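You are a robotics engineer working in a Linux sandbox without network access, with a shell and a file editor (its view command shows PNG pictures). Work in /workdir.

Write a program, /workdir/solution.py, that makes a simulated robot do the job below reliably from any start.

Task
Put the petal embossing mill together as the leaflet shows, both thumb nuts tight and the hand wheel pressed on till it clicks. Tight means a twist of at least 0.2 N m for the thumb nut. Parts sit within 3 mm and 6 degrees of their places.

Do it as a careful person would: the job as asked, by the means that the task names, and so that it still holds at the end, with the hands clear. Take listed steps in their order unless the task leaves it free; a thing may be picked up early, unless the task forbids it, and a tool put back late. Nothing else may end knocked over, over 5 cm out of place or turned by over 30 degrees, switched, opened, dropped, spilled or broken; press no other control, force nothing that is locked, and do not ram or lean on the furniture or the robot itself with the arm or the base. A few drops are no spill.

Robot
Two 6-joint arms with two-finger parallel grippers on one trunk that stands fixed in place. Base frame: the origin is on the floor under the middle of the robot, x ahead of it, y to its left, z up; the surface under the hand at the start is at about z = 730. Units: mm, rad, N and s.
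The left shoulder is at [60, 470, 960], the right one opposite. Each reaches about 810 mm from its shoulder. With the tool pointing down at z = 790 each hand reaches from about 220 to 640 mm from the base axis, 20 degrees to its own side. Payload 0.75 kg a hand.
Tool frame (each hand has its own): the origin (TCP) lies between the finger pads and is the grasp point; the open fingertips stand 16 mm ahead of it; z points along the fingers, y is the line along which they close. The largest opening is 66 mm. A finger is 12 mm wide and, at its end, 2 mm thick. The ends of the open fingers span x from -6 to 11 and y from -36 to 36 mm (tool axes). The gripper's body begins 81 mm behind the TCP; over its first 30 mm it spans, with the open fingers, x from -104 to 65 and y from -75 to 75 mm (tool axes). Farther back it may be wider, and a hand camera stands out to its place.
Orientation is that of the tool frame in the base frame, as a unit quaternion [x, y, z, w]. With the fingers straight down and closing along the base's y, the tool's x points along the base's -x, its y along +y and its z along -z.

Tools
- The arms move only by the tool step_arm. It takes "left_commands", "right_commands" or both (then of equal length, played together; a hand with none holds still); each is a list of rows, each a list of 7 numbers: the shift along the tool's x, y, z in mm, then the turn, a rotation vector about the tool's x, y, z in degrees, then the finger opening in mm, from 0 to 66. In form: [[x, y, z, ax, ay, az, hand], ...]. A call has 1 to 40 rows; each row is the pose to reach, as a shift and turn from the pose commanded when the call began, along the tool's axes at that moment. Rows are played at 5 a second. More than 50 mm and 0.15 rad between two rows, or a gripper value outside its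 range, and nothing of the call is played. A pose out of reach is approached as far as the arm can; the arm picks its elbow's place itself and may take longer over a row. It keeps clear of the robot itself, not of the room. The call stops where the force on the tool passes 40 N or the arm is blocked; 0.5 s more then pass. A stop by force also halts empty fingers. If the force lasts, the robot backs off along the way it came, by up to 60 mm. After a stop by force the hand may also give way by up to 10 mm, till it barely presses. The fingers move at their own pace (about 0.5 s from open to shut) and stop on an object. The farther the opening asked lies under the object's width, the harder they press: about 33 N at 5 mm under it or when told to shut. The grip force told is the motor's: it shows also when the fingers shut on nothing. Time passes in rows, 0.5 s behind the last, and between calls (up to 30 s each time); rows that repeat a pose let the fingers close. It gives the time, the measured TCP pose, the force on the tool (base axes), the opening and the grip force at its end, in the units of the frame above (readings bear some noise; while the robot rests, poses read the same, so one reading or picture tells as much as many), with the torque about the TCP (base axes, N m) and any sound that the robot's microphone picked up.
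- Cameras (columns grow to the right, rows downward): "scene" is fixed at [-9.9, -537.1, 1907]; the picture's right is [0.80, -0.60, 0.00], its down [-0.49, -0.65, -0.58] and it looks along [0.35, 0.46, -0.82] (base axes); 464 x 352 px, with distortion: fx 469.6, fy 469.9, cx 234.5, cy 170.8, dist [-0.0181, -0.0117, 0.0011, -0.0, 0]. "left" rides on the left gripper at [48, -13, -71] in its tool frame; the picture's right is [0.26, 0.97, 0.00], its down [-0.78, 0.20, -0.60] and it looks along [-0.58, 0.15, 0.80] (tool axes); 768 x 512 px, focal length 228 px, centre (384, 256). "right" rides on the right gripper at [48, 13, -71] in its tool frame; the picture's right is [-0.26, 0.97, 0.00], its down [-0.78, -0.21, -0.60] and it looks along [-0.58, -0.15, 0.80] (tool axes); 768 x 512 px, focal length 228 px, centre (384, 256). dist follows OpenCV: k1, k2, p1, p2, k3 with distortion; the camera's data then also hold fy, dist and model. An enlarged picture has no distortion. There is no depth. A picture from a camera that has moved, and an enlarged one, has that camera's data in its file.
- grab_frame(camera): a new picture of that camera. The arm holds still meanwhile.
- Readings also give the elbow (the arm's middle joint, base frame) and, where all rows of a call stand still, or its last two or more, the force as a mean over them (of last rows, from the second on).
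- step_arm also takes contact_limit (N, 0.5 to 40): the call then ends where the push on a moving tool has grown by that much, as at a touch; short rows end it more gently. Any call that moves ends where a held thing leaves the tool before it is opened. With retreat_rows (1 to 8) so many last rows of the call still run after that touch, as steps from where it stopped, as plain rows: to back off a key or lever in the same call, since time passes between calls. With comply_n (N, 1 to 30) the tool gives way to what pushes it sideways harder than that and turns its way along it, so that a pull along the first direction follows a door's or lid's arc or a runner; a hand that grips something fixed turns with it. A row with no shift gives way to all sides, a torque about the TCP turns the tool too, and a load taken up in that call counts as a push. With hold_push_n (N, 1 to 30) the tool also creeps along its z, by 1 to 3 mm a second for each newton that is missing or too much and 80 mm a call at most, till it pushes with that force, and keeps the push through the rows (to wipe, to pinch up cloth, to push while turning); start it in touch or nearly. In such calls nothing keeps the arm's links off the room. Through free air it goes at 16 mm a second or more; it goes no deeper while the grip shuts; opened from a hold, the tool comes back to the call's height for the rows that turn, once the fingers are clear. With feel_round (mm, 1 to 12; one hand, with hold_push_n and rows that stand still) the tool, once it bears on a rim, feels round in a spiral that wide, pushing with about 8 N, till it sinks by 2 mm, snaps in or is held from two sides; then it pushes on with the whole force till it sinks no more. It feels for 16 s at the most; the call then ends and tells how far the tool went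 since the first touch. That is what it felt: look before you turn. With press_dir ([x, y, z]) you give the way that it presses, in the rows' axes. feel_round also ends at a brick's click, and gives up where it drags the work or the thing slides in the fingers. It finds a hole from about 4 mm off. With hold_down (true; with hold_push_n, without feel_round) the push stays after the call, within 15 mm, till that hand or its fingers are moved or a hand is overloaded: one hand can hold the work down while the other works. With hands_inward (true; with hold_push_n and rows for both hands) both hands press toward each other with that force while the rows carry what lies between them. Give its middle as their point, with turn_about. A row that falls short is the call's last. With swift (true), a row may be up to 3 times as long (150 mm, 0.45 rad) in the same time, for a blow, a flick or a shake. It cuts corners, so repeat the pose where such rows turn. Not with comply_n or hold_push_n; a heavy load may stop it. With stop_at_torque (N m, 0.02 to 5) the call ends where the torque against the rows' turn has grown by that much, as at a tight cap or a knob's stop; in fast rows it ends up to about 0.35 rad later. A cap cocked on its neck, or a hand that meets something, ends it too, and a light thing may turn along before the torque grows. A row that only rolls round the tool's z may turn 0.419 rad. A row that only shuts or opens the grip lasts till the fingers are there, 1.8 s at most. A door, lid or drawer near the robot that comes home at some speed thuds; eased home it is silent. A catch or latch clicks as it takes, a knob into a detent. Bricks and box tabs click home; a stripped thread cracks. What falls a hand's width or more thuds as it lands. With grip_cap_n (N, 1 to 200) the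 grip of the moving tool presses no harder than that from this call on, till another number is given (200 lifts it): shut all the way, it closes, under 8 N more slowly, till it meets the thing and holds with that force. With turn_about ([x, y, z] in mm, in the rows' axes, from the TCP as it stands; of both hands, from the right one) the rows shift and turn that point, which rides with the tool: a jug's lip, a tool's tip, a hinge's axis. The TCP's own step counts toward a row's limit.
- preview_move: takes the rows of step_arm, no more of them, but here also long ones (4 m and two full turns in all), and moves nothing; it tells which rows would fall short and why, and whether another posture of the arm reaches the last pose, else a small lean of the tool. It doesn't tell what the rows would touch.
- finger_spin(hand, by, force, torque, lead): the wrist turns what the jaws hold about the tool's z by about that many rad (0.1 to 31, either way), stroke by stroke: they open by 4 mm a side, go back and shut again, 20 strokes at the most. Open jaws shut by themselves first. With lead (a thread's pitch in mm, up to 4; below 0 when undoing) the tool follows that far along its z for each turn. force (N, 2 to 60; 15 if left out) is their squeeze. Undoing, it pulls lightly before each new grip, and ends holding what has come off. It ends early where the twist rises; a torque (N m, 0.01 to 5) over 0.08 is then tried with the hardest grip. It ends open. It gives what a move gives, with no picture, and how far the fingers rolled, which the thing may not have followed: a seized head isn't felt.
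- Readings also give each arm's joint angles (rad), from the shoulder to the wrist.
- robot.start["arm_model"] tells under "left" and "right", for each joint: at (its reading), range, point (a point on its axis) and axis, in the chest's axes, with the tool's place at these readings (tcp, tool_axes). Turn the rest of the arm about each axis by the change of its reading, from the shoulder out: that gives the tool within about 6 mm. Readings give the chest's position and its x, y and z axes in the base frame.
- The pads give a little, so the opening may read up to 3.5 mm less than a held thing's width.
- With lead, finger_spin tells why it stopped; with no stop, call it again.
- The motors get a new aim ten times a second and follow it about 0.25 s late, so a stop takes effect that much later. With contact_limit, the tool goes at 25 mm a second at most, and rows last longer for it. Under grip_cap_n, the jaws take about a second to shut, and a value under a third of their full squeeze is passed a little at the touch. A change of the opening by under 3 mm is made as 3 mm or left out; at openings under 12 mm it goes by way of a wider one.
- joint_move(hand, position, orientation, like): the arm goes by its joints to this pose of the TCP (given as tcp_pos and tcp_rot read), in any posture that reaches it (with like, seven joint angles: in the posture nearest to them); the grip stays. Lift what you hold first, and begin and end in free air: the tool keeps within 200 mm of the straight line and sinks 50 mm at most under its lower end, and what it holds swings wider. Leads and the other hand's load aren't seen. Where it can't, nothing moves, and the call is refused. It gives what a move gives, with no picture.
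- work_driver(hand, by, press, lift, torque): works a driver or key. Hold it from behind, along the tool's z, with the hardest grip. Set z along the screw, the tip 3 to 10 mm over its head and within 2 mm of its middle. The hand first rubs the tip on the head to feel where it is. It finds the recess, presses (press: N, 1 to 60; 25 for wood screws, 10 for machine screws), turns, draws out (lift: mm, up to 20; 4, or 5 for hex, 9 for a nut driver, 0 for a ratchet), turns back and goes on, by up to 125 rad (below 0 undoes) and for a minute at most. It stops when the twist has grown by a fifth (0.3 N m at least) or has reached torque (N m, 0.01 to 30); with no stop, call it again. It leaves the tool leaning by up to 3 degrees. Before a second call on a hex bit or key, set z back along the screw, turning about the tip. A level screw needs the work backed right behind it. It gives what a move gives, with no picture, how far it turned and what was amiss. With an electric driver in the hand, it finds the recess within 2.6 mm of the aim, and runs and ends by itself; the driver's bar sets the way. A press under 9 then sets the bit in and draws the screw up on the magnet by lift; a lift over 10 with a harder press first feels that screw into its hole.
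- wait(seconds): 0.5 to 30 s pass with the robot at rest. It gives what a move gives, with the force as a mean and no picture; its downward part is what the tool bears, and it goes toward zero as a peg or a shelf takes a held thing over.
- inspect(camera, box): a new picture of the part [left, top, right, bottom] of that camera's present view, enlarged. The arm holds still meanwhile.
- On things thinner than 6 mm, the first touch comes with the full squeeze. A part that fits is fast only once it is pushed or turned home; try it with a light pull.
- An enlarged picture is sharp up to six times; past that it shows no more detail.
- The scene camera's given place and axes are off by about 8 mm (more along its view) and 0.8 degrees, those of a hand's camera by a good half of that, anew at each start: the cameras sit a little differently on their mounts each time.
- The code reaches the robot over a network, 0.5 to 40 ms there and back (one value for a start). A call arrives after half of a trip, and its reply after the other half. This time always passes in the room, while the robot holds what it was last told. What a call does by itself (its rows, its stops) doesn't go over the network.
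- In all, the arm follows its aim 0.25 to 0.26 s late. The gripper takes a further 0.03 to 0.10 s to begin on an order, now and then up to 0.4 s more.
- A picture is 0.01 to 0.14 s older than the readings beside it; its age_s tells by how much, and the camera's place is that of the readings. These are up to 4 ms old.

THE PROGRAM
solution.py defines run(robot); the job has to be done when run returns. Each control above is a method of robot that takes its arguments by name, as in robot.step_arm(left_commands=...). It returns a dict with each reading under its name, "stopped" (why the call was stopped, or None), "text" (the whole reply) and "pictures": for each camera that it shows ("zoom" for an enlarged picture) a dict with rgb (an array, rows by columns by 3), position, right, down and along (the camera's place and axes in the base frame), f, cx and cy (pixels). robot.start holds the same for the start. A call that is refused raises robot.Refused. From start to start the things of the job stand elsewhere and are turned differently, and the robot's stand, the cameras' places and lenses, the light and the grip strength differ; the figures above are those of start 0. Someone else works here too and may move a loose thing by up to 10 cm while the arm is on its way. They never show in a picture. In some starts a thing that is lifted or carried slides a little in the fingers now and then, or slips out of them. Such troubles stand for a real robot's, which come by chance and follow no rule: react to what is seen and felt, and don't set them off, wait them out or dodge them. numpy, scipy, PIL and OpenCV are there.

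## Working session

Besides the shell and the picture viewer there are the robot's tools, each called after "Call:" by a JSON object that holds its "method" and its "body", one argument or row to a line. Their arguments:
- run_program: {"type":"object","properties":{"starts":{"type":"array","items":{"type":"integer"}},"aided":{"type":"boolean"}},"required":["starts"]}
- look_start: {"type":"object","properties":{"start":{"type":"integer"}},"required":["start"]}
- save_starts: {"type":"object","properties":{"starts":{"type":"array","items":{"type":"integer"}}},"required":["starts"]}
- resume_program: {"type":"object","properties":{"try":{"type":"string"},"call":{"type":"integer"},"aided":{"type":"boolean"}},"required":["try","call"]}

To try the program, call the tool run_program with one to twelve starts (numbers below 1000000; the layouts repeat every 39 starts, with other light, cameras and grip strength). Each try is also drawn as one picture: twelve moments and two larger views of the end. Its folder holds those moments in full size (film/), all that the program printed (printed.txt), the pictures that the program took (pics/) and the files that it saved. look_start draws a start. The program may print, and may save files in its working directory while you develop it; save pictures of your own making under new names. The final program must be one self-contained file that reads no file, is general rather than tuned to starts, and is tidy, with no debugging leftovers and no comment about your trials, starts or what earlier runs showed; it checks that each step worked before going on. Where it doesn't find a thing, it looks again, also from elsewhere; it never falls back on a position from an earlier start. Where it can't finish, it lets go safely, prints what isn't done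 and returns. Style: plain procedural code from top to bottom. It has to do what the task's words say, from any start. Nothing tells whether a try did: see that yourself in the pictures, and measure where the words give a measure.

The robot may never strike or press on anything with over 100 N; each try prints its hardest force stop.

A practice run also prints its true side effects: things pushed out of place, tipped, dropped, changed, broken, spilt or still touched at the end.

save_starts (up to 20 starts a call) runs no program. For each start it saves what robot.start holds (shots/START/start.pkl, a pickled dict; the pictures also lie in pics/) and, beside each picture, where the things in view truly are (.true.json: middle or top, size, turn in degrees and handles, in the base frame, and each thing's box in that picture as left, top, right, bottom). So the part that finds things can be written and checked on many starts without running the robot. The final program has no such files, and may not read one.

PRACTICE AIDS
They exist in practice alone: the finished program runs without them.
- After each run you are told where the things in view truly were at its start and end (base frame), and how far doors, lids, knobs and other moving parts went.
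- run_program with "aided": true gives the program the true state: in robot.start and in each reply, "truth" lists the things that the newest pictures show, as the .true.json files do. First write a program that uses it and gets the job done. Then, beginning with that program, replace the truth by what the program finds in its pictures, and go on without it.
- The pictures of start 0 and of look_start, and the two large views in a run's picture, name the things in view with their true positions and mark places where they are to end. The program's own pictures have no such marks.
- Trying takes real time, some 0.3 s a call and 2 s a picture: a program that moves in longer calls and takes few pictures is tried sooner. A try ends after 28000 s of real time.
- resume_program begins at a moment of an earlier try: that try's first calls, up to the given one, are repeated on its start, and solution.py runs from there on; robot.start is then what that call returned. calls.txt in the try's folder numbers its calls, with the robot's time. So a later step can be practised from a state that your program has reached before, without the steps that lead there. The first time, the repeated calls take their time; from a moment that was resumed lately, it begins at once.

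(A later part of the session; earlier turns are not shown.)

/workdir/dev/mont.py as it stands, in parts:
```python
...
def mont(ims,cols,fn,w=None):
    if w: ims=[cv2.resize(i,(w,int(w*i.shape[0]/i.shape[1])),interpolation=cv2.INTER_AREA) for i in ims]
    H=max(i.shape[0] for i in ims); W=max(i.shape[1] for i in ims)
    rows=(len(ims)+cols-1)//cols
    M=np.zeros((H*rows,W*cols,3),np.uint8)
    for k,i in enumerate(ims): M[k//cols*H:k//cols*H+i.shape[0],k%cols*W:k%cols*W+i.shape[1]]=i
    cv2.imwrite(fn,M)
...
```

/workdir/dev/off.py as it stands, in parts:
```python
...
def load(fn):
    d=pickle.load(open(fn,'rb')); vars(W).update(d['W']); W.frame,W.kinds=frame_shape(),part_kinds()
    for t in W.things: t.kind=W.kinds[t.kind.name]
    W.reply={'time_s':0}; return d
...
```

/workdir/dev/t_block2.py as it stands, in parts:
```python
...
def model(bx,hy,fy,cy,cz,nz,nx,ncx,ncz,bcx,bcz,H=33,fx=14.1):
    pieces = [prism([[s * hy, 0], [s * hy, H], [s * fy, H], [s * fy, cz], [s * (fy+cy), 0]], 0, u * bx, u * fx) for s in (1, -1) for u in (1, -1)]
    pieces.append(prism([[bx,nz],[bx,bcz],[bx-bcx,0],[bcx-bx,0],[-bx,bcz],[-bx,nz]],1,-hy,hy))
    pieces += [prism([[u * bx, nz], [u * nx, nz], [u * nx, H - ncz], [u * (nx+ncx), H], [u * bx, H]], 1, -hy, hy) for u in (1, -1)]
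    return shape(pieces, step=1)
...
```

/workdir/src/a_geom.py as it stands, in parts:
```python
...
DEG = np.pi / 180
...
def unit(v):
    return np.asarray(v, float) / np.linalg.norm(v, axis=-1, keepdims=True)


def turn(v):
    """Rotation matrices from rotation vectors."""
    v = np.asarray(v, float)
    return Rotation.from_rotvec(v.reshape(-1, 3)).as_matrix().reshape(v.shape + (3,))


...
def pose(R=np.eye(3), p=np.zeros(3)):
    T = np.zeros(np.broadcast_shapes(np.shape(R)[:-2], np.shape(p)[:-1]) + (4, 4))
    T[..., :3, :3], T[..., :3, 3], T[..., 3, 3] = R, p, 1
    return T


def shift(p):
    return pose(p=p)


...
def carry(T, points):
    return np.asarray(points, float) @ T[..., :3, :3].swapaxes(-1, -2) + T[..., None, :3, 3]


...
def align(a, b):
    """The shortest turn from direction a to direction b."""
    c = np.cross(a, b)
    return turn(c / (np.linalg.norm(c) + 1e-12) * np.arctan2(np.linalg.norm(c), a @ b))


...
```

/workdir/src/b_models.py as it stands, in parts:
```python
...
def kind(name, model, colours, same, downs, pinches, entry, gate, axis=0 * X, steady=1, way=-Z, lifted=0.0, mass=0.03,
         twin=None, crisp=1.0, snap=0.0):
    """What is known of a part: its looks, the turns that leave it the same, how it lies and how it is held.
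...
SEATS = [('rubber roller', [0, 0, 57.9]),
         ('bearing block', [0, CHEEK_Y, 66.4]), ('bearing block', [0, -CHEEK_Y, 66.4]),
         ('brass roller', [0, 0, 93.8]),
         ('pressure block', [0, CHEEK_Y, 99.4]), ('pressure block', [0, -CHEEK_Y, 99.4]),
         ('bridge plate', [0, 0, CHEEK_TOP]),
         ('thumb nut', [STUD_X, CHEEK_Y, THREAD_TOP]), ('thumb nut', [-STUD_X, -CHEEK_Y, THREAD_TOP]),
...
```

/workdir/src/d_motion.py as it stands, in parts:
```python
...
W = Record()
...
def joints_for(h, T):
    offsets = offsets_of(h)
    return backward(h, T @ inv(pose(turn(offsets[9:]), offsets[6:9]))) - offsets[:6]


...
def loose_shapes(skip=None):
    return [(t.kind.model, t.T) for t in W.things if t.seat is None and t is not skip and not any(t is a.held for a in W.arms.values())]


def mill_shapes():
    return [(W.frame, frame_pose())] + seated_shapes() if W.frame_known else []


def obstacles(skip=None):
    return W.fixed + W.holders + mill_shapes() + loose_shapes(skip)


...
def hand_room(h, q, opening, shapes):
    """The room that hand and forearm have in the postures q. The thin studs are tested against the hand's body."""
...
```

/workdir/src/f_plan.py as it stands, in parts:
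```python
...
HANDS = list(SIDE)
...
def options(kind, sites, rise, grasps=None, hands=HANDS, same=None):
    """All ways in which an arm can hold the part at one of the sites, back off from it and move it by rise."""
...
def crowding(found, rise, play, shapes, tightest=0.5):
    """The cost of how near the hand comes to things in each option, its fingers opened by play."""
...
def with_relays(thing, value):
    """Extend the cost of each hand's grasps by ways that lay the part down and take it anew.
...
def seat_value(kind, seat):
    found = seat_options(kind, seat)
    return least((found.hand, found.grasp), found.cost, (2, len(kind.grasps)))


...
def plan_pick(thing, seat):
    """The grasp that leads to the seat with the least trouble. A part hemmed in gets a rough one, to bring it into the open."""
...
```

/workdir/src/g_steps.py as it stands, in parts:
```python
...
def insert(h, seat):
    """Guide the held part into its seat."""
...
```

```bash
cd /workdir; awk '/===== 5/,0' runs/030_start8/log.txt | grep -v "arrive\|advance\|  frame \|frame seen\|settle" | cut -c1-150 | head -70; echo; awk '/===== 6/,0' runs/030_start13/log.txt | grep -v "arrive\|advance\|  frame \|frame seen\|settle" | cut -c1-170 | head -30; echo; wc -l /tmp/mc.txt; grep -c rough /tmp/mc.txt; grep FAIL /tmp/mc.txt
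```

```text
[ 359.6   609] ===== 5 pressure block
[ 359.6   610] direct pressure block None seat [1.49 1.07]
[ 359.6   611] pick plan right 6.46 rough False width 28.20 tool z [-0.22 -0.12 -0.97] x [-0.86 -0.45  0.25] q [1.   0.65 1.71 0.2  1.02 0.39]
[ 367.6   621]   show 92 v91 again 0.91 0.91
[ 367.6   621]  seen again [ 0.38 -0.21  2.5 ] [-0.15  0.31  0.55]
[ 369.3   625]   show 93 v92 again 0.86 0.86
[ 369.3   625]  seen again [ 0.07 -0.   -0.23] [ 0.15 -0.24  0.  ]
[ 373.6   631]  gripped 26.50 of 28.20 32.90
[ 375.4   636]   show 94 v93 grip 0.80
[ 375.4   636]  grip 0.80 True [0.26 0.16 0.28] [-0.03  0.28  0.04] opening 26.50
[ 375.4   638] relay plan 4.49 [ 359.87 -248.19  739.19] up [-0.  0.  1.]
[ 379.4   647]   show 95 v95 grip 0.80
[ 379.4   647]  grip 0.80 True [-0.04  0.    0.02] [-0.04  0.15  0.01] opening 26.50
[ 388.5   664] direct pressure block ('right', np.float64(1.4759077694880558)) seat [1.49 1.07]
[ 388.5   664] pick plan right 1.48 rough False width 19.10 tool z [ 0.06 -0.11 -0.99] x [ 0.5  -0.86  0.13] q [ 0.69  0.49  1.99 -0.15  0.7  -1.28]
[ 394.4   674]   show 96 v96 again 0.19 0.03
[ 395.8   677] TROUBLE the pressure block is not where it was
[ 397.9   683]   show 97 v99 again 1.05 0.11
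[ 440.1   750]   show 98 v105 again 1.04 0.51
[ 457.4   775] holder at [289.29 276.73 751.2 ] 95.10
[ 507.1   849]   show 99 v113 again 1.06 0.54
[ 507.1   849] holder at [286.94 363.22 751.2 ] 137.23
[ 517.4   864] holder at [207.63 -48.75 751.2 ] 340.98
[ 609.7  1000] TROUBLE no pressure block is to be found
[ 613.4  1007]   show 100 v124 again 1.05 0.18
[ 652.8  1067]   show 101 v130 again 1.04 0.41
[ 652.8  1067] gone thumb nut 0.13
[ 677.7  1104]   show 102 v133 thumb n 1.04 0.96
[ 677.7  1104] found thumb nut [295.44  46.72 751.65] up [-0.01 -0.01  1.  ] yaw -15.00
[ 719.8  1167]   show 103 v138 again 1.09 0.20
[ 719.8  1167] gone thumb nut 0.16
[ 740.3  1197]   show 104 v141 thumb n 1.10 1.00
[ 740.3  1197] found thumb nut [295.72  47.16 747.3 ] up [-0.    0.01  1.  ] yaw -30.00
[ 834.5  1338] TROUBLE no pressure block is to be found
[ 861.7  1383]   show 105 v153 again 1.07 1.07
[ 886.7  1423]   show 106 v157 again 1.05 0.51
[ 985.9  1570]   show 107 v166 again 1.08 0.16
[ 985.9  1570] gone thumb nut 0.11
[1013.3  1608]   show 108 v169 thumb n 0.93 0.93
[1013.3  1609] found thumb nut [295.11  47.89 747.76] up [-0.01  0.    1.  ] yaw -120.00
[1036.0  1642]   show 109 v172 again 1.11 0.46
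[1086.1  1718] TROUBLE no pressure block is to be found
[1113.0  1761]   show 110 v180 again 1.07 1.07
[1138.0  1799]   show 111 v184 again 1.06 0.67
[1235.0  1943]   show 112 v193 again 1.09 0.16
[1235.0  1943] gone thumb nut 0.09
[1260.3  1972]   show 113 v196 thumb n 0.88 0.88
[1260.3  1972] found thumb nut [294.96  48.03 747.81] up [-0.   -0.01  1.  ] yaw 134.99
[1282.8  1998]   show 114 v199 again 1.11 0.46
[1350.9  2071] TROUBLE no pressure block is to be found
[1377.6  2103]   show 115 v207 again 1.08 1.08
[1377.6  2105]   show 116 v208 pressur 0.91 0.91
[1377.6  2105] found pressure block [ 387.04 -491.66  737.09] up [-0. -0.  1.] yaw 137.10
[1377.6  2106] direct pressure block ('right', np.float64(1.639507248411098)) seat [1.49 1.07]
[1377.6  2106] pick plan right 1.64 rough False width 19.10 tool z [-0.09  0.09 -0.99] x [-0.73  0.67  0.13] q [-0.15  0.46  2.11  0.17  0.69  0.47]
[1383.1  2112]   show 117 v209 again 0.79 0.79
[1383.1  2112]  seen again [0.69 1.29 0.62] [-0.24  0.49 -0.17]
[1384.8  2115]   show 118 v210 again 0.00 0.00
[1386.5  2119]   show 119 v212 pressur 0.88 0.88
[1386.5  2119] found pressure block [ 436.93 -423.3   737.42] up [ 0. -0.  1.] yaw -38.12
[1386.5  2119] TROUBLE the pressure block is not where it was
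[1386.5  2119] GAVE UP the pressure block is not where it was

[ 490.6   824] ===== 6 bridge plate
[ 490.6   825] direct bridge plate ('left', np.float64(1.1139682665498156)) seat [0.52 1.19]
[ 490.6   825] pick plan left 1.11 rough False width 56 tool z [ 0.   -0.5  -0.86] x [-0.   -0.86  0.5 ] q [0.12 0.87 1.32 0.66 0.99 1.32]
[ 506.9   842]   show 121 v121 again 0.97 0.97
[ 506.9   842]  seen again [ 0.41  0.85 -0.51] [0.36 0.15 0.05]
[ 508.7   845]   show 122 v122 again 0.95 0.95
[ 508.7   845]  seen again [ 0.06  0.16 -0.02] [-0.28  0.1  -0.04]
[ 514.5   852]  gripped 55.40 of 56 32.80
[ 516.3   856]   show 123 v123 grip 0.94
[ 516.3   856]  grip 0.94 True [ 0.39 -0.11  0.6 ] [0.09 0.08 0.06] opening 55.40
[ 516.3   856] bring 0.71 tool z [ 0.   -0.5  -0.86] x [ 0.   -0.86  0.5 ] q [0.63 0.86 0.95 0.5  1.05 2.02]
[ 518.9   860] stopped stopped in row 6 (left hand): the held thing left the tool; the commanded pose is now the measured one [-9.1  1.6 -1.4] [-0.06 -0.19  0.12] [0.29 0
[ 519.6   860] TROUBLE the left arm was stopped: stopped in row 6 (left hand): the held thing left the tool; the commanded pose is now the measured one
[ 523.0   866]   show 124 v125 again 1.00 0.10
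[ 523.0   867]   show 125 v126 bridge  0.92 0.92
[ 523.0   867] found bridge plate [596.64 251.33 751.54] up [-0.26 -0.    0.97] yaw -2.17
[ 523.0   868] direct bridge plate None seat [0.52 1.19]
[ 523.0   868] TROUBLE there is no way to take the bridge plate
[ 526.2   874]   show 126 v128 bridge  0.79 0.79
[ 526.2   874] found bridge plate [596.59 252.51 754.43] up [0.22 0.09 0.97] yaw 176.76
[ 526.2   874] direct bridge plate None seat [0.52 1.19]
[ 526.2   874] TROUBLE there is no way to take the bridge plate
[ 528.6   879]   show 127 v130 bridge  0.79 0.79
[ 528.6   879] found bridge plate [596.79 252.57 754.92] up [-0.21 -0.09  0.97] yaw -3.36
[ 528.6   880] direct bridge plate None seat [0.52 1.19]
[ 528.6   880] TROUBLE there is no way to take the bridge plate
[ 530.9   884]   show 128 v132 bridge  0.80 0.80
[ 530.9   884] found bridge plate [596.52 252.59 754.79] up [0.22 0.09 0.97] yaw 176.64
[ 530.9   885] direct bridge plate None seat [0.52 1.19]
[ 530.9   885] TROUBLE there is no way to take the bridge plate

596 /tmp/mc.txt
23
18 feed table [617.   1. 761.] rel [107. -79.] FAIL 1s
40 pressure block [677. -42. 747.] rel [117. -72.] FAIL 0s
63 pressure block [638. -32. 747.] rel [128. -62.] FAIL 0s
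103 pressure block [631. -30. 747.] rel [121. -60.] FAIL 0s
163 pressure block [624. -10. 747.] rel [114. -40.] FAIL 0s
398 feed table [592.  12. 761.] rel [ 82. -68.] FAIL 9s
434 feed table [586.  36. 761.] rel [76.  6.] FAIL 9s
514 feed table [625.  30. 761.] rel [115.   0.] FAIL 5s
```

```bash
cd /workdir; awk '/relay plan 4.49/,/not where it was/' runs/030_start8/log.txt | cut -c1-190; awk '$2>378 && $2<397' runs/030_start8/calls.txt | cut -c1-150; ls runs/030_start8/pics | awk -F_ '$1>=92 && $1<=99' | grep png | tr '\n' ' '; ls runs/030_start8/film
```

```text
[ 375.4   638] relay plan 4.49 [ 359.87 -248.19  739.19] up [-0.  0.  1.]
[ 379.4   647]   show 95 v95 grip 0.80
[ 379.4   647]  grip 0.80 True [-0.04  0.    0.02] [-0.04  0.15  0.01] opening 26.50
[ 383.1   653]    arrive [0.23 0.6  0.45] [ 0.   -0.17  0.03]
[ 383.9   654]    advance [-0.   -0.   -4.67] miss [-0.15 -0.02 -0.26] [-0.12 -0.17  0.02] force [-10.7  -7.    5.1]
[ 384.6   656]    advance [-0.   -0.   -4.67] miss [ 0.45 -0.84 -0.22] [-0.13 -0.2  -0.05] force [-8.7 -7.4  6.3]
[ 385.3   657]    advance [-0.   -0.   -4.67] miss [-0.12 -1.27 -4.76] [-0.21 -0.09 -0.05] force [-13.3  -7.9  14.2]
[ 388.5   664] direct pressure block ('right', np.float64(1.4759077694880558)) seat [1.49 1.07]
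[ 388.5   664] pick plan right 1.48 rough False width 19.10 tool z [ 0.06 -0.11 -0.99] x [ 0.5  -0.86  0.13] q [ 0.69  0.49  1.99 -0.15  0.7  -1.28]
[ 394.4   674]   show 96 v96 again 0.19 0.03
[ 395.8   677] TROUBLE the pressure block is not where it was
277 379.4 s step_arm
278 379.4 s grab_frame
279 379.6 s inspect
280 381.6 s step_arm
281 382.4 s joint_move
282 383.1 s joint_move
283 383.9 s joint_move
284 384.6 s joint_move
285 385.3 s joint_move
286 386.4 s step_arm
287 388.5 s step_arm
288 394.4 s step_arm
289 394.4 s inspect
290 395.8 s step_arm
291 395.8 s grab_frame
095_left.png 098_left.png 099_left.png 00_0s.png
01_48s.png
02_100s.png
03_151s.png
04_225s.png
05_309s.png
06_480s.png
07_669s.png
08_885s.png
09_1045s.png
10_1222s.png
11_1391s.png
```

```bash
cd /workdir; ls runs/030_start8/pics/*.png | sed -n '90,102p' | tr '\n' ' '; python - <<'E'
import sys; sys.path.insert(0,'dev')
from mont import mont
import cv2,glob,os
fs=sorted(glob.glob('runs/030_start8/pics/*.png'),key=lambda f:int(os.path.basename(f).split('_')[0]))
print(len(fs))
ims=[cv2.imread(f'runs/030_start8/show_{n:03d}.jpg') for n in (95,96)]+[cv2.imread(f) for f in fs[97:100]]+[cv2.imread('runs/030_start8/film/06_480s.png')]
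print(fs[97:100])
mont(ims,2,'/tmp/m.jpg',768)
E
```

```text
runs/030_start8/pics/290_zoom.png runs/030_start8/pics/291_left.png runs/030_start8/pics/294_zoom.png runs/030_start8/pics/295_left.png runs/030_start8/pics/300_zoom.png runs/030_start8/pics/302_zoom.png runs/030_start8/pics/309_zoom.png runs/030_start8/pics/311_right.png runs/030_start8/pics/312_zoom.png runs/030_start8/pics/323_zoom.png runs/030_start8/pics/325_right.png runs/030_start8/pics/327_right.png runs/030_start8/pics/328_zoom.png 215
['runs/030_start8/pics/312_zoom.png', 'runs/030_start8/pics/323_zoom.png', 'runs/030_start8/pics/325_right.png']
```

```bash
cd /workdir; python - <<'E'
import sys; sys.path.insert(0,'dev')
from mont import mont
import cv2,glob,os
P='runs/030_start8/pics/'
ims=[cv2.imread(f'runs/030_start8/show_{n:03d}.jpg') for n in (95,96)]+[cv2.imread(P+f) for f in ('311_right.png','325_right.png','327_right.png')]+[cv2.imread('runs/030_start8/film/06_480s.png')]
mont(ims,2,'/tmp/m.jpg',768)
E
```

```text
(no output)
```

View /tmp/m.jpg

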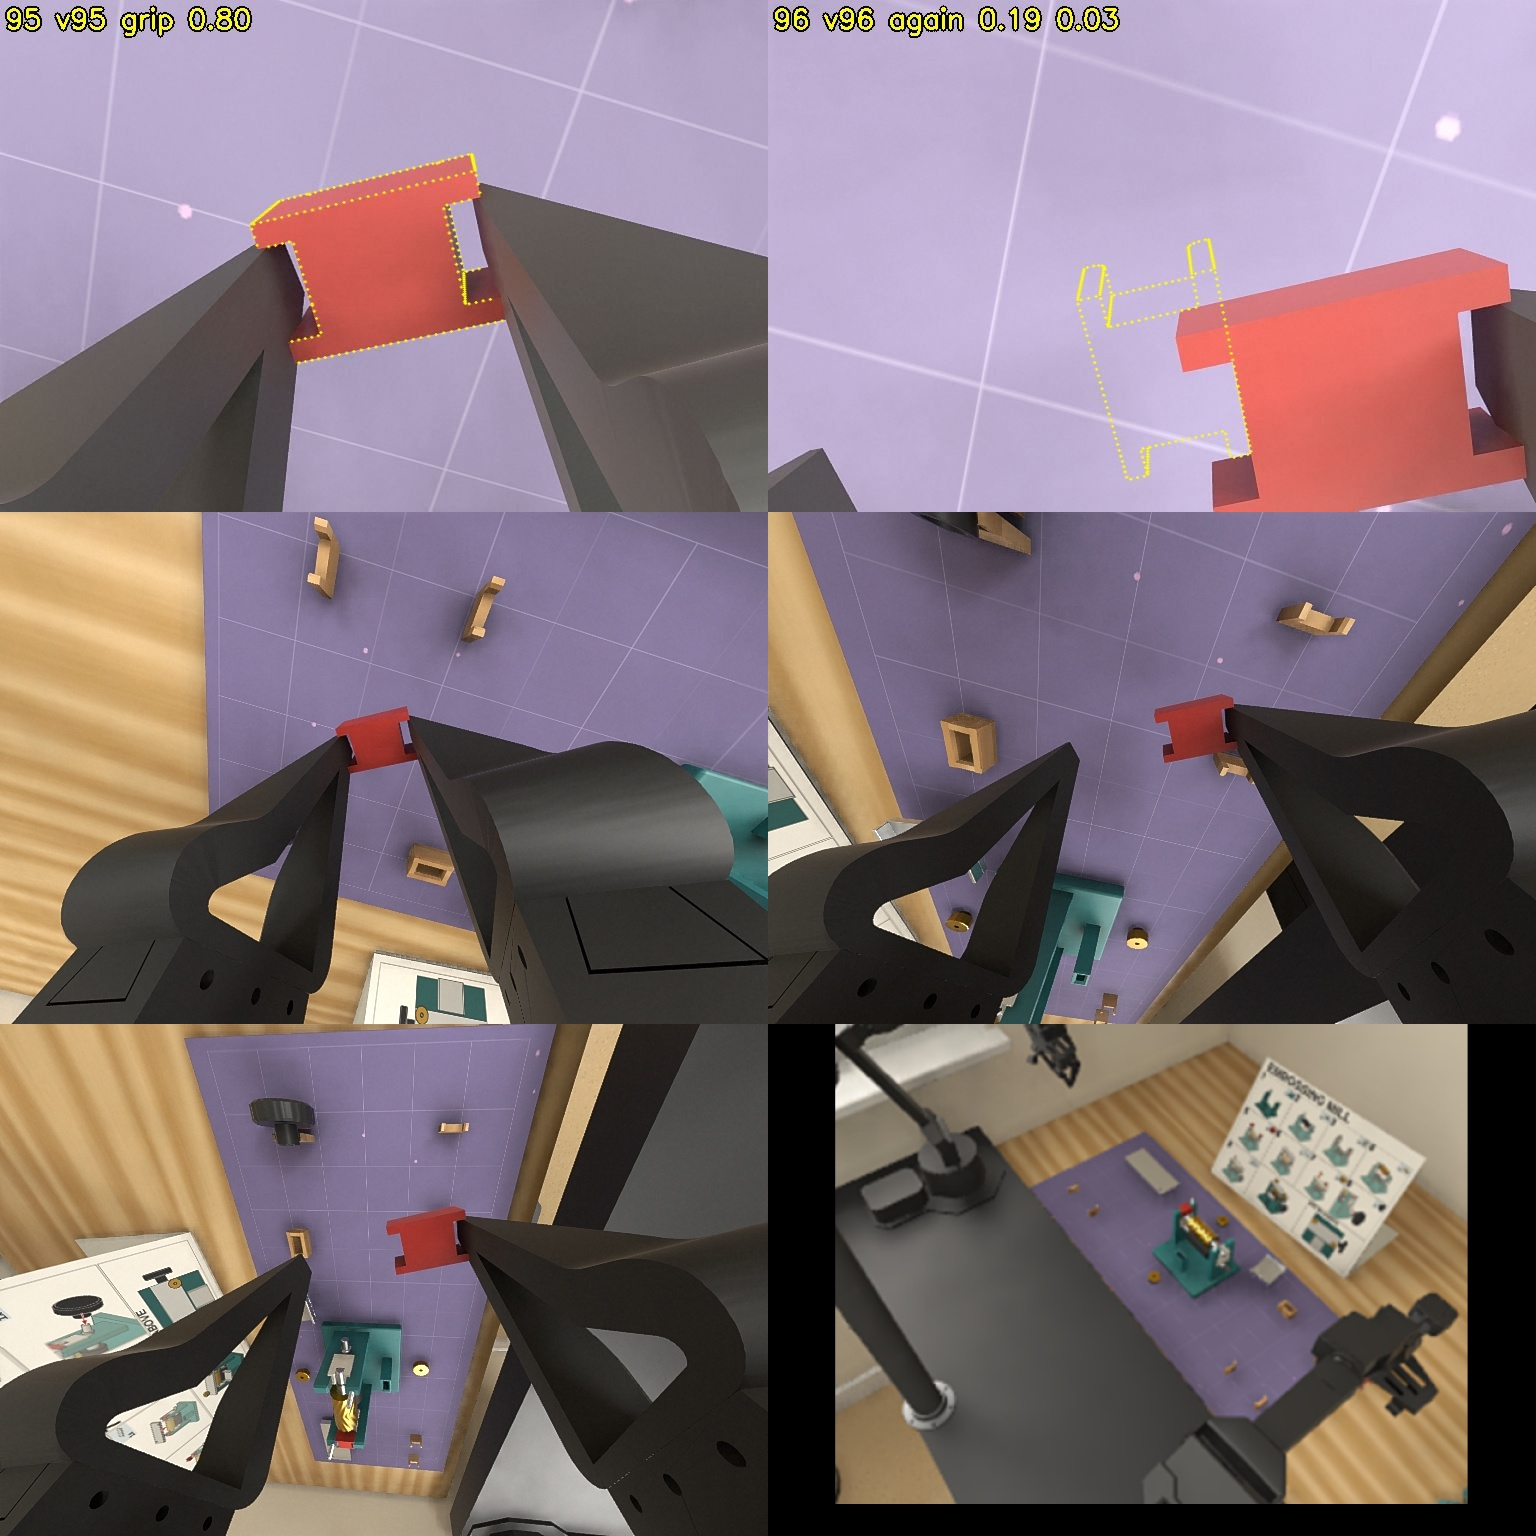

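```bash
cd /workdir; cat > dev/t_r13.py <<'E'
from off import *
d=load('/workdir/runs/030_start13/state.pkl')
Ts=[f[2] for f in d['fits'] if f[1].startswith('bridge')][-4:]
k=W.kinds['bridge plate']
print([(m.low.round(),m.high.round(),T[:3,3].round()) for m,T in W.holders])
for T in Ts[:2]:
    th=Record(kind=k,T=T,seat=None); W.things=[t for t in W.things if t.kind.name!='bridge plate']+[th]
    print(T[:3], 'low',carry(T,k.model.corners)[:,2].min())
    f=options(k,T[None],30*Z); print(len(f.cost), np.unique(f.grasp//1)[:5])
    for sn,sh in (('fixed',W.fixed),('holders',W.holders),('mill',mill_shapes()),('loose',loose_shapes(th)),('all',obstacles(th))):
        if len(f.cost):
            r=np.concatenate([hand_room(h,joints_for(h,f.T[f.hand==i]),66,sh) for i,h in enumerate(HANDS) if (f.hand==i).any()])
            print(sn,np.sort(r)[-5:])
E
cd dev; python t_r13.py; python - <<'E'
from mont import mont
import cv2
ims=[cv2.imread(f'/workdir/runs/030_start13/show_{n:03d}.jpg') for n in (125,126)]
mont(ims,2,'/tmp/m.jpg',768)
E
```

```text
[(array([-13., -15.,   0.]), array([13., 15., 38.]), array([ 553., -301.,  739.])), (array([-13., -50.,   0.]), array([13., 50., 26.]), array([ 394., -256.,  739.])), (array([ -8., -15.,   0.]), array([10., 16., 24.]), array([ 574., -175.,  739.])), (array([-13., -56.,   0.]), array([13., 56., 25.]), array([392., 313., 739.])), (array([-13., -52.,   0.]), array([13., 52., 12.]), array([570., 304., 739.]))]
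[[ -0.98  -0.04   0.19 596.31]
 [  0.05  -1.     0.04 251.99]
 [  0.18   0.05   0.98 748.84]] low 739.6637714267096
26 [35 36 37 57 58]
fixed [3.28 3.3  3.3  3.39 3.39]
holders [6.5  6.75 6.75 6.79 6.79]
mill [25. 25. 25. 25. 25.]
loose [25. 25. 25. 25. 25.]
all [3.28 3.3  3.3  3.39 3.39]
[[  0.98   0.04   0.18 596.55]
 [ -0.05   1.     0.05 252.01]
 [ -0.17  -0.06   0.98 749.07]] low 739.8908589626744
42 [27 28 29 35 36]
fixed [3.87 3.88 3.88 3.98 3.98]
holders [6.46 6.71 6.71 6.72 6.72]
mill [25. 25. 25. 25. 25.]
loose [25. 25. 25. 25. 25.]
all [3.75 3.77 3.77 3.87 3.87]
```

View /tmp/m.jpg

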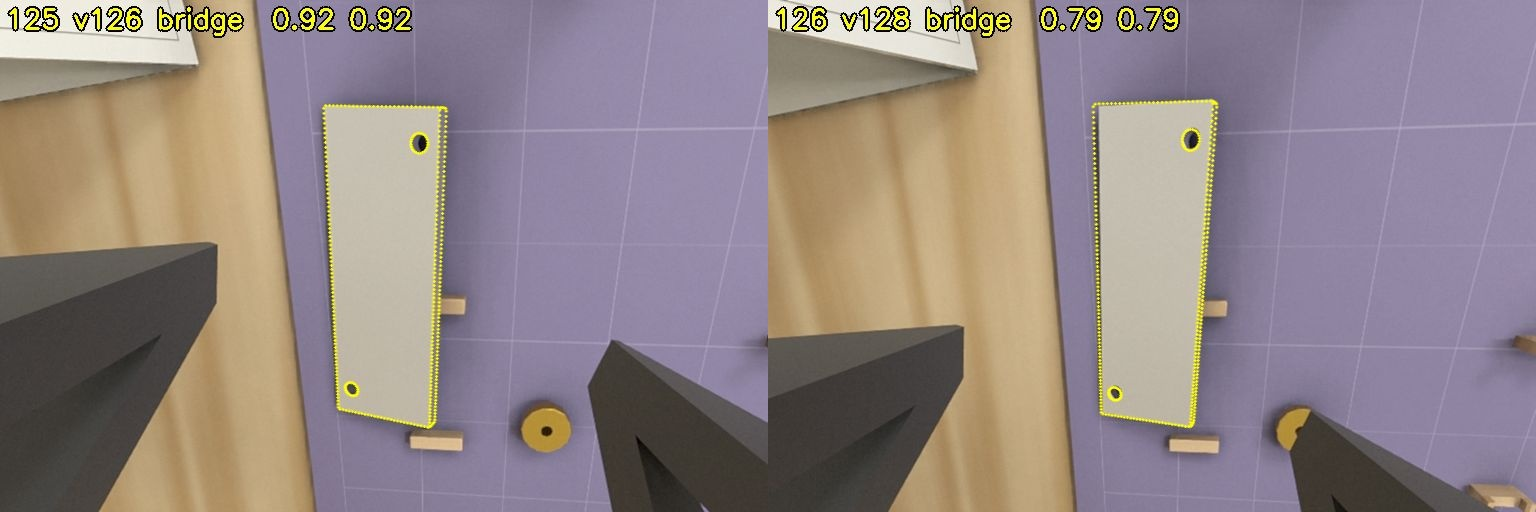

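```bash
cd /workdir; cat > dev/t_r13.py <<'E'
from off import *
d=load('/workdir/runs/030_start13/state.pkl')
k=W.kinds['bridge plate']
for c,up,yaw in (([596.64,251.33,751.54],[-0.26,0,.97],-2.17),([596.59,252.51,754.43],[.22,.09,.97],176.76)):
    R=turn(yaw*DEG*Z)@align(unit(up),Z); T=pose(R,c)@shift(-k.model.centre)
    th=Record(kind=k,T=T,seat=None); W.things=[t for t in W.things if t.kind.name!='bridge plate']+[th]
    print(T[:3], 'low',carry(T,k.model.corners)[:,2].min())
    f=options(k,T[None],30*Z); print(len(f.cost), np.unique(f.grasp))
    for sn,sh in (('fixed',W.fixed),('holders',W.holders),('all',obstacles(th))):
        if len(f.cost):
            print(sn,np.sort(crowding(f,30*Z,12,sh))[:5])
    v=seat_value(k,shift(SEATS[6][1])); print(np.flatnonzero(np.isfinite(v[0])), np.flatnonzero(np.isfinite(with_relays(th,v)[0][0])))
    try: plan_pick(th,shift(SEATS[6][1]))
    except Trouble as t: print(t)
print(len(k.grasps))
E
cd dev; python t_r13.py
```

```text
[[  0.97   0.04   0.26 595.61]
 [ -0.04   1.    -0.01 251.37]
 [ -0.26   0.     0.97 747.68]] low 740.4271297597287
0 []
[ 24  25  26  27  28  29  35  36  37  38  39  40  41  42  46  47  48  49  50  51  57  58  59  60  61  62  63  64 109 110 116 117 118 119 120 121 122 123 124 128 129 130 131 132 133 134 135 141 142
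 143 144 145 146 183 184 185 186 187 188 189 190 196 197 198 199 200 201 202 203 209 210 211 212 213 214 215 216 217 264 265 266 267 268 269 275 276 277 278 279 280 281 282 286 287 288 289 290 291
 297 298 299 300 301 302 303 304] [ 24  25  26  27  28  29  35  36  37  38  39  40  41  42  46  47  48  49  50  51  57  58  59  60  61  62  63  64 109 110 116 117 118 119 120 121 122 123 124 128 129 130 131 132 133 134 135 141 142
 143 144 145 146 183 184 185 186 187 188 189 190 196 197 198 199 200 201 202 203 209 210 211 212 213 214 215 216 217 264 265 266 267 268 269 270 271 272 273 274 275 276 277 278 279 280 281 282 286
 287 288 289 290 291 292 293 294 295 296 297 298 299 300 301 302 303 304]
direct bridge plate None seat [0.52 1.19]
there is no way to take the bridge plate
[[ -0.97  -0.05   0.23 595.69]
 [  0.07  -0.99   0.08 252.2 ]
 [  0.22   0.09   0.97 750.54]] low 737.5280131163279
0 []
[ 24  25  26  27  28  29  35  36  37  38  39  40  41  42  46  47  48  49  50  51  57  58  59  60  61  62  63  64 109 110 116 117 118 119 120 121 122 123 124 128 129 130 131 132 133 134 135 141 142
 143 144 145 146 183 184 185 186 187 188 189 190 196 197 198 199 200 201 202 203 209 210 211 212 213 214 215 216 217 264 265 266 267 268 269 275 276 277 278 279 280 281 282 286 287 288 289 290 291
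 297 298 299 300 301 302 303 304] [ 24  25  26  27  28  29  35  36  37  38  39  40  41  42  46  47  48  49  50  51  57  58  59  60  61  62  63  64 109 110 116 117 118 119 120 121 122 123 124 128 129 130 131 132 133 134 135 141 142
 143 144 145 146 183 184 185 186 187 188 189 190 196 197 198 199 200 201 202 203 209 210 211 212 213 214 215 216 217 264 265 266 267 268 269 270 271 272 273 274 275 276 277 278 279 280 281 282 286
 287 288 289 290 291 292 293 294 295 296 297 298 299 300 301 302 303 304]
direct bridge plate None seat [0.52 1.19]
there is no way to take the bridge plate
328
```

```bash
cd /workdir; for r in runs/029_start* runs/030_start*; do grep -h -B12 -A14 "left the tool; the comm.*\[\|has slipped" $r/log.txt | grep "gripped\|bring\|relay plan\|stopped stopped\|slipped\|found\|=====" | sed -e "s|^|${r#runs/} |" -e 's/stopped stopped//' -e 's/the commanded pose.*//' | cut -c1-150; done; echo; for r in runs/030_start*; do echo "$r $(grep -h "TROUBLE" $r/log.txt | cut -c1-75 | sed -e 's/TROUBLE the//' -e 's/ *[0-9]*\]/]/' | head -4 | tr '\n' ';')"; done; grep -h "pushed hand wheel\| seat hand" runs/030*/log.txt | cut -c15-
```

```text
029_start11 [ 346.0   693]  gripped 33.20 of 33.20 33.30
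029_start11 [ 347.7   697] bring 0.17 tool z [ 0.25 -0.26 -0.93] x [ 0.07  0.97 -0.25] q [ 0.68  0.66  1.39 -0.06  0.76 -1.04]
029_start11 [ 349.5   700]  in row 2 (left hand): the held thing left the tool; 
029_start11 [ 359.0   716] found brass roller [361.58 -13.38 757.57] up [-0.09 -0.    1.  ] yaw -120.10
029_start11 [ 373.2   742] found brass roller [424.64 -67.83 756.05] up [-0.09 -0.    1.  ] yaw -153.72
029_start16 [ 288.1   582]  gripped 33.30 of 33.20 25.70
029_start16 [ 290.1   585]  in row 6 (left hand): the held thing left the tool; 
029_start16 [ 300.0   602] found brass roller [ 283.41 -160.47  764.29] up [-0.09  0.01  1.  ] yaw 179.37
029_start19 [ 319.1   609]  gripped 33.30 of 33.20 29.10
029_start19 [ 321.1   614]  in row 6 (left hand): the held thing left the tool; 
029_start19 [ 330.8   636] found brass roller [ 388.93 -111.22  766.11] up [-0.09  0.01  1.  ] yaw 179.93
030_start13 [ 514.5   852]  gripped 55.40 of 56 32.80
030_start13 [ 516.3   856] bring 0.71 tool z [ 0.   -0.5  -0.86] x [ 0.   -0.86  0.5 ] q [0.63 0.86 0.95 0.5  1.05 2.02]
030_start13 [ 518.9   860]  in row 6 (left hand): the held thing left the tool; 
030_start13 [ 523.0   867] found bridge plate [596.64 251.33 751.54] up [-0.26 -0.    0.97] yaw -2.17
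030_start13 [ 526.2   874] found bridge plate [596.59 252.51 754.43] up [0.22 0.09 0.97] yaw 176.76
030_start17 [ 223.8   419]  gripped 33.10 of 33.20 33.50
030_start17 [ 225.8   422]  in row 6 (right hand): the held thing left the tool; 
030_start17 [ 229.5   429] found brass roller [ 336.59 -263.89  762.91] up [-0.09  0.01  1.  ] yaw -0.37
030_start17 [1118.2  2308]  gripped 57.20 of 58.00 32.50
030_start17 [1120.2  2312]  in row 6 (left hand): the held thing left the tool; 
030_start17 [1124.7  2319] found feed table [295.24  52.46 757.19] up [-0.01  0.    1.  ] yaw 167.55
030_start17 [1134.8  2334]  gripped 57.20 of 58.00 32.90
030_start17 [1136.9  2337]  in row 6 (left hand): the held thing left the tool; 
030_start17 [1183.3  2404] found feed table [269.27  51.46 747.64] up [-0.92 -0.    0.38] yaw 174.28
030_start19 [ 418.6   703]  gripped 55.40 of 56 28.30
030_start19 [ 420.3   707] bring 0.11 tool z [ 0.   -0.13 -0.99] x [-0.01  0.99 -0.13] q [ 0.55  0.69  1.18  0.07  1.21 -1.06]
030_start19 [ 422.7   710]  in row 5 (left hand): the held thing left the tool; 
030_start19 [ 426.4   717] found bridge plate [576.65 422.55 754.29] up [ 0. -0.  1.] yaw 3.09
030_start19 [1073.2  2156]  gripped 57.30 of 58.00 29.10
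030_start19 [1074.9  2161] relay plan 3.67 [342.84 137.45 739.45] up [-0.  0.  1.]
030_start19 [1078.2  2167]  in row 5 (right hand): the held thing left the tool; 
030_start19 [1083.9  2177] found feed table [ 613.75 -114.22  760.59] up [ 0.01 -0.    1.  ] yaw 5.19
030_start6 [1101.6  2147]  gripped 57.50 of 58.00 27.20
030_start6 [1103.3  2152] bring 0.41 tool z [ 0.5   0.02 -0.86] x [-0.86 -0.03 -0.5 ] q [ 1.1   0.89  1.03 -0.51  1.02  1.32]
030_start6 [1106.9  2158]  in row 8 (right hand): the held thing left the tool; 
030_start6 [1114.2  2169] found feed table [ 567.47 -167.38  752.97] up [-0.   -0.83  0.56] yaw -146.78

runs/030_start12 
runs/030_start13 [ 519.6]  left arm was stopped: stopped in row 6 (left han;[ 523.0] re is no way to take the bridge plate;[ 526.2] re is no way to take the bridge plate;[ 528.6] re is no way to take the bridge plate;
runs/030_start15 [ 462.5]  thumb nut is not where it was;
runs/030_start17 [ 226.6]  right arm was stopped: stopped in row 6 (right h;[ 444.1]  thumb nut is not where it was;[1120.9]  left arm was stopped: stopped in row 6 (left han;[1137.6]  left arm was stopped: stopped in row 6 (left han;
runs/030_start19 [ 423.4]  left arm was stopped: stopped in row 5 (left han;[1078.9]  right arm was stopped: stopped in row 5 (right h;
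runs/030_start4 [ 338.5]  pressure block lies differently now;
runs/030_start6 [1107.6]  right arm was stopped: stopped in row 8 (right h;
runs/030_start7 
runs/030_start8 [ 395.8]  pressure block is not where it was;[ 609.7] TROUBLE no pressure block is to be found;[ 834.5] TROUBLE no pressure block is to be found;[1086.1] TROUBLE no pressure block is to be found;
runs/030_start9 
  pushed hand wheel of 20 left 2.34
  seat hand wheel 0.93 [-0.72 -0.33 -0.32] [0.17 0.   0.15] True True
  pushed hand wheel of 20 left 2.51
  seat hand wheel 0.90 [-0.88 -1.28 -0.01] [ 0.11 -0.    0.08] True True
  pushed hand wheel of 20 left 2.64
  seat hand wheel 0.87 [ 0.47 -0.36  0.26] [ 0.28  0.01 -0.04] True True
  pushed hand wheel of 20 left 3.14
  seat hand wheel 0.85 [-0.57 -0.46 -0.46] [ 0.02 -0.    0.15] True True
  pushed hand wheel of 20 left 3.68
  seat hand wheel 0.92 [-1.29 -1.73 -0.02] [-0.01 -0.    0.2 ] True True
  pushed hand wheel of 20 left 2.13
  seat hand wheel 0.88 [-0.43 -1.57  0.03] [0.13 0.   0.42] True True
  pushed hand wheel of 20 left 1.98
  seat hand wheel 0.89 [-0.6  -1.27  0.18] [0.11 0.   0.24] True True
  pushed hand wheel of 20 left 2.18
  seat hand wheel 0.91 [-0.7  -0.84 -0.4 ] [ 0.18 -0.    0.16] True True
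```

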